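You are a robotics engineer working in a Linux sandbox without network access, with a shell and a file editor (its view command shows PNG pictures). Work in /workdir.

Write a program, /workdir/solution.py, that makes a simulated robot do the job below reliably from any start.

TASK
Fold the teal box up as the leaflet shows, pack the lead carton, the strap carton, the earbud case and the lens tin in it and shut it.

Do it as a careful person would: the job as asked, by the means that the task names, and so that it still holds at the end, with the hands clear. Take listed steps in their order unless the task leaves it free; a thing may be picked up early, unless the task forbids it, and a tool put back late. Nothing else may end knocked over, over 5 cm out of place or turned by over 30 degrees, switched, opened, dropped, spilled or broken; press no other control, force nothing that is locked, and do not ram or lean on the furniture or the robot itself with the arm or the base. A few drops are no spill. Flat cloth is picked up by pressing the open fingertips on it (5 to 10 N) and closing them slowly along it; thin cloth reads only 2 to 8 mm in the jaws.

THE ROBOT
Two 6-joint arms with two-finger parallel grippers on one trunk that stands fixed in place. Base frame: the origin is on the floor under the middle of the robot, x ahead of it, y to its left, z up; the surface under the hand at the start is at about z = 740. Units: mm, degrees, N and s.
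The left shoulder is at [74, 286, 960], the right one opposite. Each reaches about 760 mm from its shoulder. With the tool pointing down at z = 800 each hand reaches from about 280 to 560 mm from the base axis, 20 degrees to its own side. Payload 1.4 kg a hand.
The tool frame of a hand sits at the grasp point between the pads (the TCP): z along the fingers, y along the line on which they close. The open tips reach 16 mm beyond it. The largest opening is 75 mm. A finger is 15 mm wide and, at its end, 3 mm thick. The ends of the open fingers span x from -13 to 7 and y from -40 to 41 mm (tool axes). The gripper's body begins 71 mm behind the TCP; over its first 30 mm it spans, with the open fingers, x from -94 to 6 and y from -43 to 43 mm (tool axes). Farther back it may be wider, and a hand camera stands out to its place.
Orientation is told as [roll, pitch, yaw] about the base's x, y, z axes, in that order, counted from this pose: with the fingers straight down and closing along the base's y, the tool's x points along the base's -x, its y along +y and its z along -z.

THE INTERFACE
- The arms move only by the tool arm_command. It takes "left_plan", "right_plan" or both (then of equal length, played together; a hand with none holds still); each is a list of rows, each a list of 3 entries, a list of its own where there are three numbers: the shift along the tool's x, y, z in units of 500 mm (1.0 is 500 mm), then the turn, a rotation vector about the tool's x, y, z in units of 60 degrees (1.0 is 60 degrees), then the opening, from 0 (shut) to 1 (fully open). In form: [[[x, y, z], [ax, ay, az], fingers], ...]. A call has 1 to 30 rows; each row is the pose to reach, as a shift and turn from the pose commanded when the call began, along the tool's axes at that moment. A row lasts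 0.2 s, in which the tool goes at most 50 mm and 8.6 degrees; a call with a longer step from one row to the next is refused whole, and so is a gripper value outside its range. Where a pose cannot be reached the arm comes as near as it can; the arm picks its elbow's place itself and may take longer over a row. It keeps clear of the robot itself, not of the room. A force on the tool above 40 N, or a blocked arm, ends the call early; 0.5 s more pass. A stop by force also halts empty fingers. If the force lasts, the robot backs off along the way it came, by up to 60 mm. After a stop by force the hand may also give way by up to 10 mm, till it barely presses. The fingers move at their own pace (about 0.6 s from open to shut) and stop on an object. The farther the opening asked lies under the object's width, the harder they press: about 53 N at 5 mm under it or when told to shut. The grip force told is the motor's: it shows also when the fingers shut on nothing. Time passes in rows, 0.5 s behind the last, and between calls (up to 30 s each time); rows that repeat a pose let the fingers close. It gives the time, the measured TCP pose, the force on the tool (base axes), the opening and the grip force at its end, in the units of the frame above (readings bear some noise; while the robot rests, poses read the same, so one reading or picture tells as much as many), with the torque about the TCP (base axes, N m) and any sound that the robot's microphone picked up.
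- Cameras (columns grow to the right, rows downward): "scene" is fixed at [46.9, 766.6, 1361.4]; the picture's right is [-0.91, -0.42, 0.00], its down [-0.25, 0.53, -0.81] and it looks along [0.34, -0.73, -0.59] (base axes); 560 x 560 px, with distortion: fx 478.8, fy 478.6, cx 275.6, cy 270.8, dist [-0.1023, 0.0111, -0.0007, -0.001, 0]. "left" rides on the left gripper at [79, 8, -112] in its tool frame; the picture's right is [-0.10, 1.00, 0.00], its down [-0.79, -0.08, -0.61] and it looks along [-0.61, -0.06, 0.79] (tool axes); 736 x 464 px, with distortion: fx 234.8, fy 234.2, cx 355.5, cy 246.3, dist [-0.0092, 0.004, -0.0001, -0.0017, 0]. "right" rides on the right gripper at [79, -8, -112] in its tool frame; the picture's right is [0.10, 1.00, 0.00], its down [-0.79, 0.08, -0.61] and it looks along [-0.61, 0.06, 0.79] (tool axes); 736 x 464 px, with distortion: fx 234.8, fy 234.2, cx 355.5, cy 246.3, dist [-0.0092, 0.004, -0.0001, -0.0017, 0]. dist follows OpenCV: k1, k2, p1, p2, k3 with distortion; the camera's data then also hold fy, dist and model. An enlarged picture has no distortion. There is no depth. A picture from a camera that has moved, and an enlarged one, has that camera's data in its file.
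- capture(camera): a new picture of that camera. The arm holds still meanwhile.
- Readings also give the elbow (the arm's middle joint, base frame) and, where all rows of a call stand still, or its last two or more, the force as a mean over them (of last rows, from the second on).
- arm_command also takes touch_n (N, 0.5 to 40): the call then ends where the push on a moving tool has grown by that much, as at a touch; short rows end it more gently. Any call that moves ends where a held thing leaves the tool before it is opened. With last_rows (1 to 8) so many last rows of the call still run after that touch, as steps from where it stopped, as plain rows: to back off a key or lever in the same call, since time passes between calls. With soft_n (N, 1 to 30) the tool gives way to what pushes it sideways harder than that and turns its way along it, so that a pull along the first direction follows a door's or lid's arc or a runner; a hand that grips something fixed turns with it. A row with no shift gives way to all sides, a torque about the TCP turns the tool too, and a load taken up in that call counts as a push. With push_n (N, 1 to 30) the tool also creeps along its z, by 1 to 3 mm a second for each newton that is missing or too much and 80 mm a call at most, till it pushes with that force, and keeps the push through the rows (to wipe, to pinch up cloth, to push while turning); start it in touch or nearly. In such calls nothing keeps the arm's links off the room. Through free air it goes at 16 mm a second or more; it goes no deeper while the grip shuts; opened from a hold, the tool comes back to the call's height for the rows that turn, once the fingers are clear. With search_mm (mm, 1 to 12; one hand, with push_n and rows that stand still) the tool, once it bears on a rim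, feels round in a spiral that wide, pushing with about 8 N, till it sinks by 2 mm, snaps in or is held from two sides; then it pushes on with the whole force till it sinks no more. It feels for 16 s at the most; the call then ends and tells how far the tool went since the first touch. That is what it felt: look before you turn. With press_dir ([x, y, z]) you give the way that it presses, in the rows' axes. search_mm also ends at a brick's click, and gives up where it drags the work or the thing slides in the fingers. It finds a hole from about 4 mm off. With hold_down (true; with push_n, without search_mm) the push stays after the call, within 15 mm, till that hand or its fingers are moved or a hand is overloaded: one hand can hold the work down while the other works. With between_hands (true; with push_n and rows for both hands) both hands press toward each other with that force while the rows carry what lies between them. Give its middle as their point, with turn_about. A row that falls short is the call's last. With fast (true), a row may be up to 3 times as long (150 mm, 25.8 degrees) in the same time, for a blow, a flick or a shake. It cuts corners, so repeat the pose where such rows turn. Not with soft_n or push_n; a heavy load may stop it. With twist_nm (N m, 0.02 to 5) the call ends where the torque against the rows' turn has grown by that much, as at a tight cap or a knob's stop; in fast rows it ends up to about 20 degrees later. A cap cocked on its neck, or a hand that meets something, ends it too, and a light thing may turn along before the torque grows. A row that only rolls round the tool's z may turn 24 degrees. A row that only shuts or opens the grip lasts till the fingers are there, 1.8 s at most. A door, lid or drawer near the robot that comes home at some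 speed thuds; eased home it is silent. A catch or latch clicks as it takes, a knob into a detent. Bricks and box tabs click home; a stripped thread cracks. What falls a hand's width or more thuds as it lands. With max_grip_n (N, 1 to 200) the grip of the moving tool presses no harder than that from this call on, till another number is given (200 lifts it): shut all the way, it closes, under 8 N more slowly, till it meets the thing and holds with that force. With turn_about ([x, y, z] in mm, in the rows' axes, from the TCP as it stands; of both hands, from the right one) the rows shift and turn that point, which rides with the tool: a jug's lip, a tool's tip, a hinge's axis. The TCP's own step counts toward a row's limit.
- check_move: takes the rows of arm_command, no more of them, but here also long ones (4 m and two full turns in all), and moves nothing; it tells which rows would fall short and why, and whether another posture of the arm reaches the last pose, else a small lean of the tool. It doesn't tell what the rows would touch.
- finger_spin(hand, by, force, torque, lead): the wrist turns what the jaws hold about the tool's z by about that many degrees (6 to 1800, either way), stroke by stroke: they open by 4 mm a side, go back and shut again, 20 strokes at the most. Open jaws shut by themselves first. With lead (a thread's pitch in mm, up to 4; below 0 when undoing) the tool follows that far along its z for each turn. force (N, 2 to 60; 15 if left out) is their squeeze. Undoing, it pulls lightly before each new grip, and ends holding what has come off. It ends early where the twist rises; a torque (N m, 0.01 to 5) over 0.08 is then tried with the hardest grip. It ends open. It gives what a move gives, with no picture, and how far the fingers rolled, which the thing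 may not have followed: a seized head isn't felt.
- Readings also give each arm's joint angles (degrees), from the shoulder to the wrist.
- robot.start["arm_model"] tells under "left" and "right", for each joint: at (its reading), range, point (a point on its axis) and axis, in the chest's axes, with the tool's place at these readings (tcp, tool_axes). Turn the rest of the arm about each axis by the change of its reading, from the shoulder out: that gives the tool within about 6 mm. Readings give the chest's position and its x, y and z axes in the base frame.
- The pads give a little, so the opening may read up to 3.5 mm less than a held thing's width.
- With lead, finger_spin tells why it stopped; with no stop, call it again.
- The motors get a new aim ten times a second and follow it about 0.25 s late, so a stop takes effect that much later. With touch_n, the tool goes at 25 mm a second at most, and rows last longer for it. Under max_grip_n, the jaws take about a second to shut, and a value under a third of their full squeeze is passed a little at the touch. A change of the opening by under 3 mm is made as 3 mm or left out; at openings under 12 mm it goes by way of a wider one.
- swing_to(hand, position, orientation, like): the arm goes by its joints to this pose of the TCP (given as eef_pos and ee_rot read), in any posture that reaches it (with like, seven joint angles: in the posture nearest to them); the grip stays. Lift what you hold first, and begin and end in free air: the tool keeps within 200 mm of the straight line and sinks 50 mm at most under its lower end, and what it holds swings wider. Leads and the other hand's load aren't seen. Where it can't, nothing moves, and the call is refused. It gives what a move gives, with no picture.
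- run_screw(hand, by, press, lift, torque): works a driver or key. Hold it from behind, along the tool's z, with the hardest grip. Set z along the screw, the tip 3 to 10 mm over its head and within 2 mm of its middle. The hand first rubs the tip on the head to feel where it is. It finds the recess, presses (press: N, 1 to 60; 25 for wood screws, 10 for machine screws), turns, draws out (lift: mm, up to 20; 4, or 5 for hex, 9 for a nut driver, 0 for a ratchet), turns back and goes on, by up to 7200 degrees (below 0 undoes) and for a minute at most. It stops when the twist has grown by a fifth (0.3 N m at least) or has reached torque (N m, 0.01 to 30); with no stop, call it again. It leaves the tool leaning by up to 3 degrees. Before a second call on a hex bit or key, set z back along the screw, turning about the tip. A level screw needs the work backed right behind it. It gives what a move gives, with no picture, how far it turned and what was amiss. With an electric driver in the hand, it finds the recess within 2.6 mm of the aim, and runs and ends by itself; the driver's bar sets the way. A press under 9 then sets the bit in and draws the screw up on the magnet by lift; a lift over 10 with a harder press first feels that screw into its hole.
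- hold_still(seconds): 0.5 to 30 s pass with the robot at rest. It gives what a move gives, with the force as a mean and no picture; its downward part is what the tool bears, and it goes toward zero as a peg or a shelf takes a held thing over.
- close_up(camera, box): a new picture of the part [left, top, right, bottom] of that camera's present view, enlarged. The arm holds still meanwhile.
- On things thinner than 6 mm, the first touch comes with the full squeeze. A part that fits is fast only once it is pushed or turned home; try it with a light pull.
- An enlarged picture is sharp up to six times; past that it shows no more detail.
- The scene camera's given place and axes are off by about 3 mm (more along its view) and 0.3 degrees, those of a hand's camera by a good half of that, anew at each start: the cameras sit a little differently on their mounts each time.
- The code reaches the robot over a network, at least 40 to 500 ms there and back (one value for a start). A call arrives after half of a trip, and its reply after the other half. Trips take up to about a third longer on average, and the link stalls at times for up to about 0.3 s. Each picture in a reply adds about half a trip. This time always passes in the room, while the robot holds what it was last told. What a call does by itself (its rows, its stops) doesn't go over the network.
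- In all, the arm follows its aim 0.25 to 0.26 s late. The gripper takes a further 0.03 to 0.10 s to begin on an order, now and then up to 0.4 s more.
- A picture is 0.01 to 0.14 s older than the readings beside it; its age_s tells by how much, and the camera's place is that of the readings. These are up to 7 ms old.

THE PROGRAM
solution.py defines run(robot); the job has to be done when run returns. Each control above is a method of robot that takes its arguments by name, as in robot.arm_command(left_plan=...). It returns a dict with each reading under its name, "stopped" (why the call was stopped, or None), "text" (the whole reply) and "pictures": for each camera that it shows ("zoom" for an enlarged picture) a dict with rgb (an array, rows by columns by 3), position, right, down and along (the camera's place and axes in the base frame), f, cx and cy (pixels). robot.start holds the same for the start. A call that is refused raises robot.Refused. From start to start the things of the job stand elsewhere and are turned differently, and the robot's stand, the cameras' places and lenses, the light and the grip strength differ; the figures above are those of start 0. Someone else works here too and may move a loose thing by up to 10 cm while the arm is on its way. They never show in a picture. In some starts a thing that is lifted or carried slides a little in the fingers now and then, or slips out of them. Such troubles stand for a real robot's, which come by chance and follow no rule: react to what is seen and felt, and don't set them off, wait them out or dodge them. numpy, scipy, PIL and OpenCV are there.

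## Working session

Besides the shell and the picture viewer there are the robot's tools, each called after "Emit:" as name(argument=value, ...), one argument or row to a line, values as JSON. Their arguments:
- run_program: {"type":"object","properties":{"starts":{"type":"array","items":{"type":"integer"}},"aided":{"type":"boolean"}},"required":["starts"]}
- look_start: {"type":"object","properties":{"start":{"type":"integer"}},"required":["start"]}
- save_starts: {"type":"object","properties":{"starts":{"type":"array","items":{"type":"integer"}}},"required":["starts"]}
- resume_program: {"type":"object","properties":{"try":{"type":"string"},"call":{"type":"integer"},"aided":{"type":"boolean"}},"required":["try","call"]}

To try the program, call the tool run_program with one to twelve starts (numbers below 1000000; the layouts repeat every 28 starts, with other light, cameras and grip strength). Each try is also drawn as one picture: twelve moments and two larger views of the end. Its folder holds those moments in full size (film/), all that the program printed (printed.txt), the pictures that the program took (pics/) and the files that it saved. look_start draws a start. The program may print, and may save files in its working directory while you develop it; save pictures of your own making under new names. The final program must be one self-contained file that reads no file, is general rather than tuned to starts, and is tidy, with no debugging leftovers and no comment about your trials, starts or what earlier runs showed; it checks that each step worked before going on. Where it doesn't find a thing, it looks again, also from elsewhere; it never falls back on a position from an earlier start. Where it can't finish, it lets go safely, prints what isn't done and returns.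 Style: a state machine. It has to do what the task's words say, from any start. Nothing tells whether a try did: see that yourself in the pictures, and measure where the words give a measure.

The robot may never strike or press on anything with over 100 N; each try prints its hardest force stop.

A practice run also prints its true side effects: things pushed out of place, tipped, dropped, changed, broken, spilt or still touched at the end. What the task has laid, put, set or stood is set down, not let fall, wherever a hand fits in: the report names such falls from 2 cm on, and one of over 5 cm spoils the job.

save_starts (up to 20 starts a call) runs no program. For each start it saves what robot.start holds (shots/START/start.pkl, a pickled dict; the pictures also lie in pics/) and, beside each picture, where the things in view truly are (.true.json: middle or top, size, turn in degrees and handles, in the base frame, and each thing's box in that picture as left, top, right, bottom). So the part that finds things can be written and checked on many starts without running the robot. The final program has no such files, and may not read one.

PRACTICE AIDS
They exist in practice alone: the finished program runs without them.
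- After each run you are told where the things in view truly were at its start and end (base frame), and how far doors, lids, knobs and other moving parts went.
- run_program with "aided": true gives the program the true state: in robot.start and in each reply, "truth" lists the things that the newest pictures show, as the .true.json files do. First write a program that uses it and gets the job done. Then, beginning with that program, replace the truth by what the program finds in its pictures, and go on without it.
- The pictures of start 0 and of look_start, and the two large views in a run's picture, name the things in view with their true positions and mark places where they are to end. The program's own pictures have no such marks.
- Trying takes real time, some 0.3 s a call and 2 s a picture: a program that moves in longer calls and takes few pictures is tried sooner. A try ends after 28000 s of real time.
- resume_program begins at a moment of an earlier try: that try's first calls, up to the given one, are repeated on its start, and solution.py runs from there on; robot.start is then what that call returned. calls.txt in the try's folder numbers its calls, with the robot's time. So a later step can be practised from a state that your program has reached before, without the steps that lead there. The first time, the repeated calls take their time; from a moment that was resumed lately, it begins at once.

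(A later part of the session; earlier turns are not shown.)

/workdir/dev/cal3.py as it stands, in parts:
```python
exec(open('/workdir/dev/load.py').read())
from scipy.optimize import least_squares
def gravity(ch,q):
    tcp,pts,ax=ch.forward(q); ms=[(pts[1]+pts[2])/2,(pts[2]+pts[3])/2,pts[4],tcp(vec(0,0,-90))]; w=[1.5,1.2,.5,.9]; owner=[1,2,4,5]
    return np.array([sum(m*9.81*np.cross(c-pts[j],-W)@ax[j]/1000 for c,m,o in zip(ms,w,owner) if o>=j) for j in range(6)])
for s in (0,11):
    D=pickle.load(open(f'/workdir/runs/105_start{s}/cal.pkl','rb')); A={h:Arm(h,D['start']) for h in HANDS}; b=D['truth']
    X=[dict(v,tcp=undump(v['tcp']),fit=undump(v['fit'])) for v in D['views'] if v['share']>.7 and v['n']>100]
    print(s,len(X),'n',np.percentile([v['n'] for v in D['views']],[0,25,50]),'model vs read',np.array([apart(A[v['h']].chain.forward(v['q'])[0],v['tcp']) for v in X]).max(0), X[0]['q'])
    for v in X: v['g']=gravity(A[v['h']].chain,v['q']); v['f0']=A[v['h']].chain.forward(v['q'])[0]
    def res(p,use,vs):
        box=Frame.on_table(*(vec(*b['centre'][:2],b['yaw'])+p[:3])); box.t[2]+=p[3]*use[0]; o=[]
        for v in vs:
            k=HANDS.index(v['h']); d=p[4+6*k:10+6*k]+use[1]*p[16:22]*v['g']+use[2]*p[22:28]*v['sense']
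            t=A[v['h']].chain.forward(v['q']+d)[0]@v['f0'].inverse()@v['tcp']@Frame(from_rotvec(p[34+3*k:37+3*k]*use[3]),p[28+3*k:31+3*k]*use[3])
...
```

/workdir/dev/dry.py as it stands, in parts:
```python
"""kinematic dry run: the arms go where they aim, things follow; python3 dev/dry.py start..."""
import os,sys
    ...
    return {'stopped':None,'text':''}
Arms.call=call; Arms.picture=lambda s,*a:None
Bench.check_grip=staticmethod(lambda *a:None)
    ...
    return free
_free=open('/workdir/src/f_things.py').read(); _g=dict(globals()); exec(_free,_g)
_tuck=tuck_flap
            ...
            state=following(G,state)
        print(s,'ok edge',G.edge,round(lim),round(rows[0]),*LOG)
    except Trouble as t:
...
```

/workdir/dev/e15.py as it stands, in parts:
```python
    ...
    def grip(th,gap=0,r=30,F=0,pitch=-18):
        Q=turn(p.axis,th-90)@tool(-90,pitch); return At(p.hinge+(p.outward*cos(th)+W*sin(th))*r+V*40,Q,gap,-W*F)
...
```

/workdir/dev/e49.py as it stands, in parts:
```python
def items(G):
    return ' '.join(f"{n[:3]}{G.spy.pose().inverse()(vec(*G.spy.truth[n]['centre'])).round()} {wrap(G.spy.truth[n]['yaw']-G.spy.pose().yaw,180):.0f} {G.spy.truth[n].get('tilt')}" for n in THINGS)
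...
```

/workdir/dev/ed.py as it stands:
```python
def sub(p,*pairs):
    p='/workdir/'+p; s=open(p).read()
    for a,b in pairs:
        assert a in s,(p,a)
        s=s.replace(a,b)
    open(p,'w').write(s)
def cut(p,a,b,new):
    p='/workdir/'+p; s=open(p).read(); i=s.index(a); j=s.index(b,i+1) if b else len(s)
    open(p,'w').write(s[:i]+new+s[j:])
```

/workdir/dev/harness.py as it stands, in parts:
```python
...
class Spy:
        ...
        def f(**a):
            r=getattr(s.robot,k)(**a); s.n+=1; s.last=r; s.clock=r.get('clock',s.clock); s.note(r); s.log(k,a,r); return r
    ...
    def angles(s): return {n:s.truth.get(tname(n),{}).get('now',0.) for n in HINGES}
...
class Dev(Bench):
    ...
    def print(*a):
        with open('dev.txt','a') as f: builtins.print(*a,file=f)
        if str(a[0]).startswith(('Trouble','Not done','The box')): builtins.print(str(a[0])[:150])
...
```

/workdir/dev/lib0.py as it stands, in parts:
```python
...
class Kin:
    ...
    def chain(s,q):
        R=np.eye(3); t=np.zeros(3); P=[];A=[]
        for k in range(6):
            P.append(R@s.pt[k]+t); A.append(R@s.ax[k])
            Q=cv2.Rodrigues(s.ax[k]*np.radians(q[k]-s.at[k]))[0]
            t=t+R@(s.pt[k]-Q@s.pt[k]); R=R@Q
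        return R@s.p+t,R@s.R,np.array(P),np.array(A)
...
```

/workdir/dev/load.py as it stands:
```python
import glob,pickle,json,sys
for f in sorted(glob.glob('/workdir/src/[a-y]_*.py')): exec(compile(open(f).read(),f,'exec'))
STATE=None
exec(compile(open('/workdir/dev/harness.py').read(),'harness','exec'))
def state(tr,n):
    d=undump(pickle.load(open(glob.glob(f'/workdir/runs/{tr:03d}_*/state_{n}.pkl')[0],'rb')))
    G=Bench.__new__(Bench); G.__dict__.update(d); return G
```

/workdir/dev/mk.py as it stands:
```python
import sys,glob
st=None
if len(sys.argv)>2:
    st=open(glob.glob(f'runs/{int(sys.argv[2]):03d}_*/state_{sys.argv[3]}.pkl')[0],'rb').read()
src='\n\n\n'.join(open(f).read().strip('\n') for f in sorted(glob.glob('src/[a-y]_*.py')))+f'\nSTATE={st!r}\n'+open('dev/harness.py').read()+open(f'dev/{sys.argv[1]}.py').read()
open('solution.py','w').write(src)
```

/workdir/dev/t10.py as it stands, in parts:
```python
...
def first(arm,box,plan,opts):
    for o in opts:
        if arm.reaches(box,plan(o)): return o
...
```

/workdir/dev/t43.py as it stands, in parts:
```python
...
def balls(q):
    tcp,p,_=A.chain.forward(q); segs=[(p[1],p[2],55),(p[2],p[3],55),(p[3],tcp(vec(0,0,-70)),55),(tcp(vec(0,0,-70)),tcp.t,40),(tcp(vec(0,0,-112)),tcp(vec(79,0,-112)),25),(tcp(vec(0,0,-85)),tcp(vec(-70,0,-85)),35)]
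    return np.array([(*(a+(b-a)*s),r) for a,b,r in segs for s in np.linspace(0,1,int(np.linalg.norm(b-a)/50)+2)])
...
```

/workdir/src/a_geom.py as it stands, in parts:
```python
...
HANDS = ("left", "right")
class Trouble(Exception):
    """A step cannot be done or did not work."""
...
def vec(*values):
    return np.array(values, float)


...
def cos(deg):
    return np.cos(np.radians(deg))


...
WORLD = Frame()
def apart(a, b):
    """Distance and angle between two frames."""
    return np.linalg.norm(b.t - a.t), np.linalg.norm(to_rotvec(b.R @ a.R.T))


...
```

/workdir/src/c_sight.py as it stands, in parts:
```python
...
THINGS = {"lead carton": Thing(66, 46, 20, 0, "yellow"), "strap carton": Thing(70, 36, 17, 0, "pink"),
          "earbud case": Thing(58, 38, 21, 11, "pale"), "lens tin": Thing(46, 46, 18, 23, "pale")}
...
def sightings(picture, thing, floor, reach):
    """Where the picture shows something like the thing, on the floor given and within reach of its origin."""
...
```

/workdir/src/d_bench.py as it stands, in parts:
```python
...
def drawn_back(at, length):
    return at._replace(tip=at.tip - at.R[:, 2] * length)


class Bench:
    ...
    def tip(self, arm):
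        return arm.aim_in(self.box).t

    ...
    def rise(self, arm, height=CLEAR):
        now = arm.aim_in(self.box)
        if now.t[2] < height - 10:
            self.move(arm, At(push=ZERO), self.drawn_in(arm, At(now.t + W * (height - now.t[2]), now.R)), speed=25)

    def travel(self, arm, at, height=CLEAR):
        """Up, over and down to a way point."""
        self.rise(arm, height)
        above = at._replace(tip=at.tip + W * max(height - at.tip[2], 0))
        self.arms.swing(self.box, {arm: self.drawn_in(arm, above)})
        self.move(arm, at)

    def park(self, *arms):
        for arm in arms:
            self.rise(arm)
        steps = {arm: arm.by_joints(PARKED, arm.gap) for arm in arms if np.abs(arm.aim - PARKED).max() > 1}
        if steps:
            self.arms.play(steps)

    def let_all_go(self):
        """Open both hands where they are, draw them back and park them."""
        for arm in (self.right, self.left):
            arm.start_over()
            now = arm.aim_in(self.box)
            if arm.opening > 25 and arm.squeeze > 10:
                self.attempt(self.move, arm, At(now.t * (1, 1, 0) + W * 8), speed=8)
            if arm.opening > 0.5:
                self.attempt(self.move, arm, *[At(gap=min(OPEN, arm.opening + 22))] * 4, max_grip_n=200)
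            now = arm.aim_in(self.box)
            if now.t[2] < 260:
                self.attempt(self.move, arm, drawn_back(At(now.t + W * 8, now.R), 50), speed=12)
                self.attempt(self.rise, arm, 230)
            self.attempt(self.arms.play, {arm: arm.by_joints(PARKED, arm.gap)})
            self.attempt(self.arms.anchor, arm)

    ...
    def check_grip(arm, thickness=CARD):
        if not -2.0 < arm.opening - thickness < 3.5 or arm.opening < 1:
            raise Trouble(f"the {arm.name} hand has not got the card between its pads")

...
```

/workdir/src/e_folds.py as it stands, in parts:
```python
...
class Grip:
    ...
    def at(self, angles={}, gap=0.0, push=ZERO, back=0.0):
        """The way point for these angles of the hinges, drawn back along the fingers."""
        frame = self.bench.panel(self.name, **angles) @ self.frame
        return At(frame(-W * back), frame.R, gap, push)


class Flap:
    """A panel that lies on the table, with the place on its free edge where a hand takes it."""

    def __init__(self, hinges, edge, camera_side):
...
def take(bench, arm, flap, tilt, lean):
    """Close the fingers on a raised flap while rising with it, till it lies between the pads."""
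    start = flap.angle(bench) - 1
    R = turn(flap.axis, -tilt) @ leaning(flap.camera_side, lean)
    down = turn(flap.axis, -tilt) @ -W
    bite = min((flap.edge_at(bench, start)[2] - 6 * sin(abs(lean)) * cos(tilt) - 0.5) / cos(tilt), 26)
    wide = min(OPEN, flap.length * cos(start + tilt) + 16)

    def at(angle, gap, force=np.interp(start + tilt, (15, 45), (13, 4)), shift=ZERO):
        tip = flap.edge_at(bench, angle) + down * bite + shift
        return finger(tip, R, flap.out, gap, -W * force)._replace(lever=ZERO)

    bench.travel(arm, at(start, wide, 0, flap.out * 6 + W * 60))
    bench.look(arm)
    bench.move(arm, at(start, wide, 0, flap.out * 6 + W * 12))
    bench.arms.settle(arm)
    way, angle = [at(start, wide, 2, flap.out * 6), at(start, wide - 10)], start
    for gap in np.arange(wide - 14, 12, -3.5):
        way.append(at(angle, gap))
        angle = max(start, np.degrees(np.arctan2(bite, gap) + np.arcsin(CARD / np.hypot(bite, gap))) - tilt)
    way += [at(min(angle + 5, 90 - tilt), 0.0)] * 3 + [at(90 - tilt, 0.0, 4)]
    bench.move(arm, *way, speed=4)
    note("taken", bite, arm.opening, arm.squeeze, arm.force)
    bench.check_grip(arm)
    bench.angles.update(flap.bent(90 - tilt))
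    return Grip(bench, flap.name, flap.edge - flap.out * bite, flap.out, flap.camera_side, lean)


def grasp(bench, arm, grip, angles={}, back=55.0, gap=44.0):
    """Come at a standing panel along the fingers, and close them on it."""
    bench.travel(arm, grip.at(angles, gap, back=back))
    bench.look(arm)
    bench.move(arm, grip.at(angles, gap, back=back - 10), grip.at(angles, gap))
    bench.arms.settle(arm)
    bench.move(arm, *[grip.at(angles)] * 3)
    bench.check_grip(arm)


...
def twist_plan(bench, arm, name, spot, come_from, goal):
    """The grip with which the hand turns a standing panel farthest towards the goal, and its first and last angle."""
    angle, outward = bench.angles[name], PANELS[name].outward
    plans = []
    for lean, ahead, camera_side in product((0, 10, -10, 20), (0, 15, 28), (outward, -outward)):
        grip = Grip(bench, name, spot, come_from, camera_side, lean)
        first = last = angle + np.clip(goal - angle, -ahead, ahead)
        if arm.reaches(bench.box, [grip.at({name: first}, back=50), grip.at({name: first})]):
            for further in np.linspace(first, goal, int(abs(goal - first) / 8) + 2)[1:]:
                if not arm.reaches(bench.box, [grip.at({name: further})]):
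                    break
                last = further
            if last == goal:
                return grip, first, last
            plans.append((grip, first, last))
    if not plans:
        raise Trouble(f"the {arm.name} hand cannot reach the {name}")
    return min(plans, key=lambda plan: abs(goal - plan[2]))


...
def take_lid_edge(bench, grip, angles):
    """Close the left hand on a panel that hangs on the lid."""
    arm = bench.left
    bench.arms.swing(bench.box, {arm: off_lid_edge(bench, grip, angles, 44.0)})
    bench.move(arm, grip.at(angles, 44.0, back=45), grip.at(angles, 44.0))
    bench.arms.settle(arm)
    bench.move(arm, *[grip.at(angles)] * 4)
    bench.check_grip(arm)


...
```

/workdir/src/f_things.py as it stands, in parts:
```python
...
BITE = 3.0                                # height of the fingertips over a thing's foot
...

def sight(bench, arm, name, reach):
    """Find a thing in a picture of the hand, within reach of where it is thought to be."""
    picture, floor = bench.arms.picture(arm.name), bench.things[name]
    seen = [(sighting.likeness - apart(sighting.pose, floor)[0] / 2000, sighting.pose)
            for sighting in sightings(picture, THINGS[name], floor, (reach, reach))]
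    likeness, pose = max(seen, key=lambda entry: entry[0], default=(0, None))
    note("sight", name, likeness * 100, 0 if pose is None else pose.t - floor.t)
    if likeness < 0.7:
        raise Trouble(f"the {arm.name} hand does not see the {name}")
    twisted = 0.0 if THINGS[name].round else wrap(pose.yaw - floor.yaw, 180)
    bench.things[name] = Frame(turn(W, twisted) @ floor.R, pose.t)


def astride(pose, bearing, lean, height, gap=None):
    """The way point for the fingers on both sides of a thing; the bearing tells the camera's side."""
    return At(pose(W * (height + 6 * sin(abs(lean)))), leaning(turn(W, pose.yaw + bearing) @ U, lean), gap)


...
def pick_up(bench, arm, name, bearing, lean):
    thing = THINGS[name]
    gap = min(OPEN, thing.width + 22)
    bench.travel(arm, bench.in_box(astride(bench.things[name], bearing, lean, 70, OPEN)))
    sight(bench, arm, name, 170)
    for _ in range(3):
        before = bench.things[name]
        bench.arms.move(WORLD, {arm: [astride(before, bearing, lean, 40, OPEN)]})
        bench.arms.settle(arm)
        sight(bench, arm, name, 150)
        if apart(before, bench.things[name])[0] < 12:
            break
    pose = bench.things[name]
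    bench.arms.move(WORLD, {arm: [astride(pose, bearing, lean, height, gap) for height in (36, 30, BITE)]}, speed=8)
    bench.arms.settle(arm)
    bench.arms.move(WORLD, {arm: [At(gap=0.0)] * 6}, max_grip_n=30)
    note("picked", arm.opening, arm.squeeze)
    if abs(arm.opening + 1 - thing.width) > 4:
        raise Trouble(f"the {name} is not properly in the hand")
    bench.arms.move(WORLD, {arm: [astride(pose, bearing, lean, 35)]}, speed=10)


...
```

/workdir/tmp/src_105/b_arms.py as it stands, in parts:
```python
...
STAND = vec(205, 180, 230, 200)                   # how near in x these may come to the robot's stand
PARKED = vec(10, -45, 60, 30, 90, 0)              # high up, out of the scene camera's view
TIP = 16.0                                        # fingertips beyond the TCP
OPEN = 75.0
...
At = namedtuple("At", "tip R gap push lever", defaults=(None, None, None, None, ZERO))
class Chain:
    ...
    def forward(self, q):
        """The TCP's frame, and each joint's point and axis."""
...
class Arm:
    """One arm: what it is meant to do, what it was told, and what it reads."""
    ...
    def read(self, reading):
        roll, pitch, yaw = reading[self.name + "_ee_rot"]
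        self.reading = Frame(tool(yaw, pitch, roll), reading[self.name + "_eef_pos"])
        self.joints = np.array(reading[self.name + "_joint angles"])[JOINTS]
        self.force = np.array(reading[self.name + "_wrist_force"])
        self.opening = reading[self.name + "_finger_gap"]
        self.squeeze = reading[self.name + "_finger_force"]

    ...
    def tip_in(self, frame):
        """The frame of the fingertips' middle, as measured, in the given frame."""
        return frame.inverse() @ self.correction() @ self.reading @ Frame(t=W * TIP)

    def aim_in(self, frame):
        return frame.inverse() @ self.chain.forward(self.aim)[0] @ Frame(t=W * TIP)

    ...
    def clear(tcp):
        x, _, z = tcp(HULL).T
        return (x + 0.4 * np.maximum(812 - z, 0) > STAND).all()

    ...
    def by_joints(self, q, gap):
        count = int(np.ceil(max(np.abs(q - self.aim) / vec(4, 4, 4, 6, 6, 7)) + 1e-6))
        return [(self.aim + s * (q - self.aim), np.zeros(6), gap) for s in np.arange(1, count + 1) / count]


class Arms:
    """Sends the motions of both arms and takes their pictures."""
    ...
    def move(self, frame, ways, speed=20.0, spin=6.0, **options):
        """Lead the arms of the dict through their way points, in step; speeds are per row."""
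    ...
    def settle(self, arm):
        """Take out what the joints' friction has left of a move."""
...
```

```bash
cd /workdir && python3 - <<'E'
exec(open('/workdir/dev/ed.py').read())
sub('src/b_arms.py',("PARKED = vec(10, -45, 60, 30, 90, 0)  ","PARKED = vec(42, -15, 60, 0, 90, 0)   "))
sub('src/e_folds.py',
('''        return At(frame(-W * back), frame.R, gap, push)
''','''        return At(frame(-W * back), frame.R, gap, push)

    def ready(self, angles={}, back=0.0):
        """The way point for open fingers about the panel as it stands, with the hand turned as for these angles."""
        return drawn_back(self.at(angles, 44.0)._replace(tip=self.at().tip), back)
'''),
("- 0.5) / cos(tilt), 26)","- 0.5) / cos(tilt), 14)"),
("def grasp(bench, arm, grip, angles={}, back=55.0, gap=44.0):","def grasp(bench, arm, grip, angles={}, back=55.0):"),
("    bench.travel(arm, grip.at(angles, gap, back=back))","    bench.travel(arm, grip.ready(angles, back))"),
("""    bench.move(arm, grip.at(angles, gap, back=back - 10), grip.at(angles, gap))
    bench.arms.settle(arm)
    bench.move(arm, *[grip.at(angles)] * 3)
    bench.check_grip(arm)
""","""    close_on(bench, arm, grip, angles)


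def close_on(bench, arm, grip, angles):
    bench.move(arm, grip.ready(angles, 42), grip.ready(angles))
    bench.arms.settle(arm)
    bench.move(arm, *[grip.ready(angles)._replace(gap=0.0)] * 3, grip.at(angles), speed=8)
    bench.check_grip(arm)
"""),
("[grip.at({name: first}, back=50), grip.at({name: first})]","[grip.ready({name: first}, 50), grip.ready({name: first}), grip.at({name: first})]"),
("""    bench.move(arm, grip.at(angles, 44.0, back=45), grip.at(angles, 44.0))
    bench.arms.settle(arm)
    bench.move(arm, *[grip.at(angles)] * 4)
    bench.check_grip(arm)
""","""    close_on(bench, arm, grip, angles)
"""),
)
sub('src/f_things.py',
("""    sight(bench, arm, name, 170)
    for _ in range(3):
        before = bench.things[name]
        bench.arms.move(WORLD, {arm: [astride(before, bearing, lean, 40, OPEN)]})
        bench.arms.settle(arm)
        sight(bench, arm, name, 150)
        if apart(before, bench.things[name])[0] < 12:
            break
""","""    sight(bench, arm, name)
    bench.arms.move(WORLD, {arm: [astride(bench.things[name], bearing, lean, 40, OPEN)]})
    bench.arms.settle(arm)
    sight(bench, arm, name)
"""),
("def sight(bench, arm, name, reach):\n    \"\"\"Find a thing in a picture of the hand, within reach of where it is thought to be.\"\"\"","def sight(bench, arm, name):\n    \"\"\"Find a thing in a picture of the hand, close to where it is thought to be.\"\"\""),
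("""    seen = [(sighting.likeness - apart(sighting.pose, floor)[0] / 2000, sighting.pose)
            for sighting in sightings(picture, THINGS[name], floor, (reach, reach))]
    likeness, pose = max(seen, key=lambda entry: entry[0], default=(0, None))
""","""    seen = [sighting for sighting in sightings(picture, THINGS[name], floor, (120, 120)) if apart(sighting.pose, floor)[0] < 24]
    pose, likeness = max(seen, key=lambda sighting: sighting.likeness, default=(None, 0))
"""),
("""f"the {arm.name} hand does not see the {name}")""","""f"the {name} is no longer where it was")"""),
("sight(bench, arm, name, 170)","sight(bench, arm, name)"),("sight(bench, arm, name, 150)","sight(bench, arm, name)"),
("""(36, 30, BITE)]}, speed=8)
""","""(36, 30, BITE)]}, speed=8)
    if arm.tip_in(pose).t[2] - arm.aim_in(pose).t[2] > 8:
        raise Trouble(f"a finger has come down on something beside the {name}")
"""),
)
sub('dev/dry.py',("Arms.call=call;","""def balls(arm,q):
    tcp,p,_=arm.chain.forward(q); segs=[(p[2],p[3],35),(p[3],tcp(vec(0,0,-100)),35),(tcp(vec(0,0,-70)),tcp.t,15),(tcp(vec(0,0,-112)),tcp(vec(79,0,-112)),20),(tcp(vec(0,0,-85)),tcp(vec(-70,0,-85)),30)]
    return np.array([(*(a+(b-a)*s),r) for a,b,r in segs for s in np.linspace(0,1,4)]),np.hypot(*(p[5]-p[0])[:2])
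_play=Arms.play; NEAREST={}
def play(self,steps,**o):
    if '-c' in sys.argv:
      n=max(map(len,steps.values()))
      for k in list(range(0,n,3))+[n-1]:
        (a,r1),(b,r2)=(balls(arm,steps[arm][min(k,len(steps[arm])-1)][0] if arm in steps else arm.aim) for arm in (self.left,self.right))
        d=(np.linalg.norm(a[:,None,:3]-b[None,:,:3],axis=2)-a[:,None,3]-b[None,:,3]).min()
        if d<35 or min(r1,r2)<70:
            key=(state,'/'.join(f.name for f in __import__('traceback').extract_stack()[-5:-1])); NEAREST[key]=min(NEAREST.get(key,(999,)),(round(d),round(min(r1,r2))))
    _play(self,steps,**o)
Arms.play=play
Arms.call=call;"""),
("        print(s,'ok edge'","        for k,v in NEAREST.items(): print('   ',k,v)\n        NEAREST.clear(); print(s,'ok edge'"))
E
(python3 dev/dry.py -q -c 0 7 25 > tmp/d1.txt 2>&1 & python3 dev/dry.py -q -c 4 21 18 > tmp/d2.txt 2>&1; wait; cat tmp/d1.txt tmp/d2.txt)
```

```text
    ('turn the near front ear in', '<module>/_loc/park') (25, 347)
    ('lock the front wall', '<module>/_loc/park') (27, 356)
0 ok edge 250 -450 1176 stra10 lead10 lead8 stra8 earb8 lens14
    ('turn the near front ear in', '<module>/_loc/park') (25, 347)
    ('lock the front wall', '<module>/_loc/park') (27, 356)
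7 ok edge 248 -441 1254 stra10 lens10 earb10 lead8 stra8 earb8 lens14
    ('turn the near back ear in', '<module>/_loc/park') (1, 353)
    ('turn the near front ear in', '<module>/_loc/park') (20, 349)
    ('fold the front wall', '<module>/_loc/park') (28, 332)
25 ok edge 346 -450 1182 lead14 RAKE-stra34[-220.  -45.] stra8 earb8 RAKE-lens50[-179.   16.] lens14
    ('find the box', '<module>/look_round/_loc/park') (7, 333)
    ('turn the near front ear in', '<module>/_loc/park') (25, 348)
    ('lock the front wall', '<module>/_loc/park') (27, 356)
4 ok edge 291 -450 1258 earb10 lead10 stra20 RAKE-lens50[-140.  -54.] lens10 lead8 stra8 earb8 lens14
    ('turn the near front ear in', '<module>/_loc/park') (25, 347)
    ('lock the front wall', '<module>/_loc/park') (27, 356)
21 ok edge 196 -441 1168 stra10 lens10 earb10 lead8 stra8 earb8 lens14
    ('turn the near front ear in', '<module>/_loc/park') (25, 347)
    ('lock the front wall', '<module>/_loc/park') (27, 356)
18 ok edge 154 -441 1120 lead8 stra8 earb14 lens14
```

```bash
cd /workdir && python3 - <<'E'
exec(open('/workdir/dev/ed.py').read())
cut('src/d_bench.py','    def park(','    def let_all_go','''    def park(self, *arms):
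        """Take the arms up and away, the higher hand first."""
        for arm in sorted(arms, key=lambda arm: -self.tip(arm)[2]):
            if np.abs(arm.aim - PARKED).max() > 1:
                self.rise(arm)
                self.arms.play({arm: arm.by_joints(PARKED, arm.gap)})

''')
open('dev/t47.py','w').write('''exec(open('/workdir/dev/load.py').read())
src=open('/workdir/dev/dry.py').read(); exec(src[src.index('def balls'):src.index('_play=')])
for f in sorted(glob.glob('shots/*/start.pkl')):
    S=pickle.load(open(f,'rb')); A=[Arm(h,S) for h in HANDS]; o=[]
    for a,b in (A,A[::-1]):
        d=[]
        for mover,other,qo in ((a,b,b.aim),(b,a,PARKED)):
            B=balls(other,qo)[0]
            for q,_,_ in mover.by_joints(PARKED,0):
                C=balls(mover,q)[0]; d.append((np.linalg.norm(C[:,None,:3]-B[None,:,:3],axis=2)-C[:,None,3]-B[None,:,3]).min())
        o.append(round(min(d)))
    k=int(A[1].reading.t[2]>A[0].reading.t[2])
    if min(o)<40: print(f,A[0].reading.t,A[1].reading.t,o,'chosen',o[k])
''')
E
python3 dev/t47.py; (python3 dev/dry.py -q -c 0 25 > tmp/d1.txt 2>&1 & python3 dev/dry.py -q -c 4 6 > tmp/d2.txt 2>&1; wait; cat tmp/d1.txt tmp/d2.txt)
```

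```text
0 ok edge 250 -450 1217 stra10 lead10 lead8 stra8 earb8 lens14
25 ok edge 346 -450 1224 lead14 RAKE-stra34[-220.  -45.] stra8 earb8 RAKE-lens50[-179.   16.] lens14
4 ok edge 291 -450 1298 earb10 lead10 stra20 RAKE-lens50[-140.  -54.] lens10 lead8 stra8 earb8 lens14
6 ok edge 353 -450 1201 stra10 lead14 stra8 earb8 lens28 lens14
```

```bash
cd /workdir && python3 dev/mk.py full
```

```text
(no output)
```

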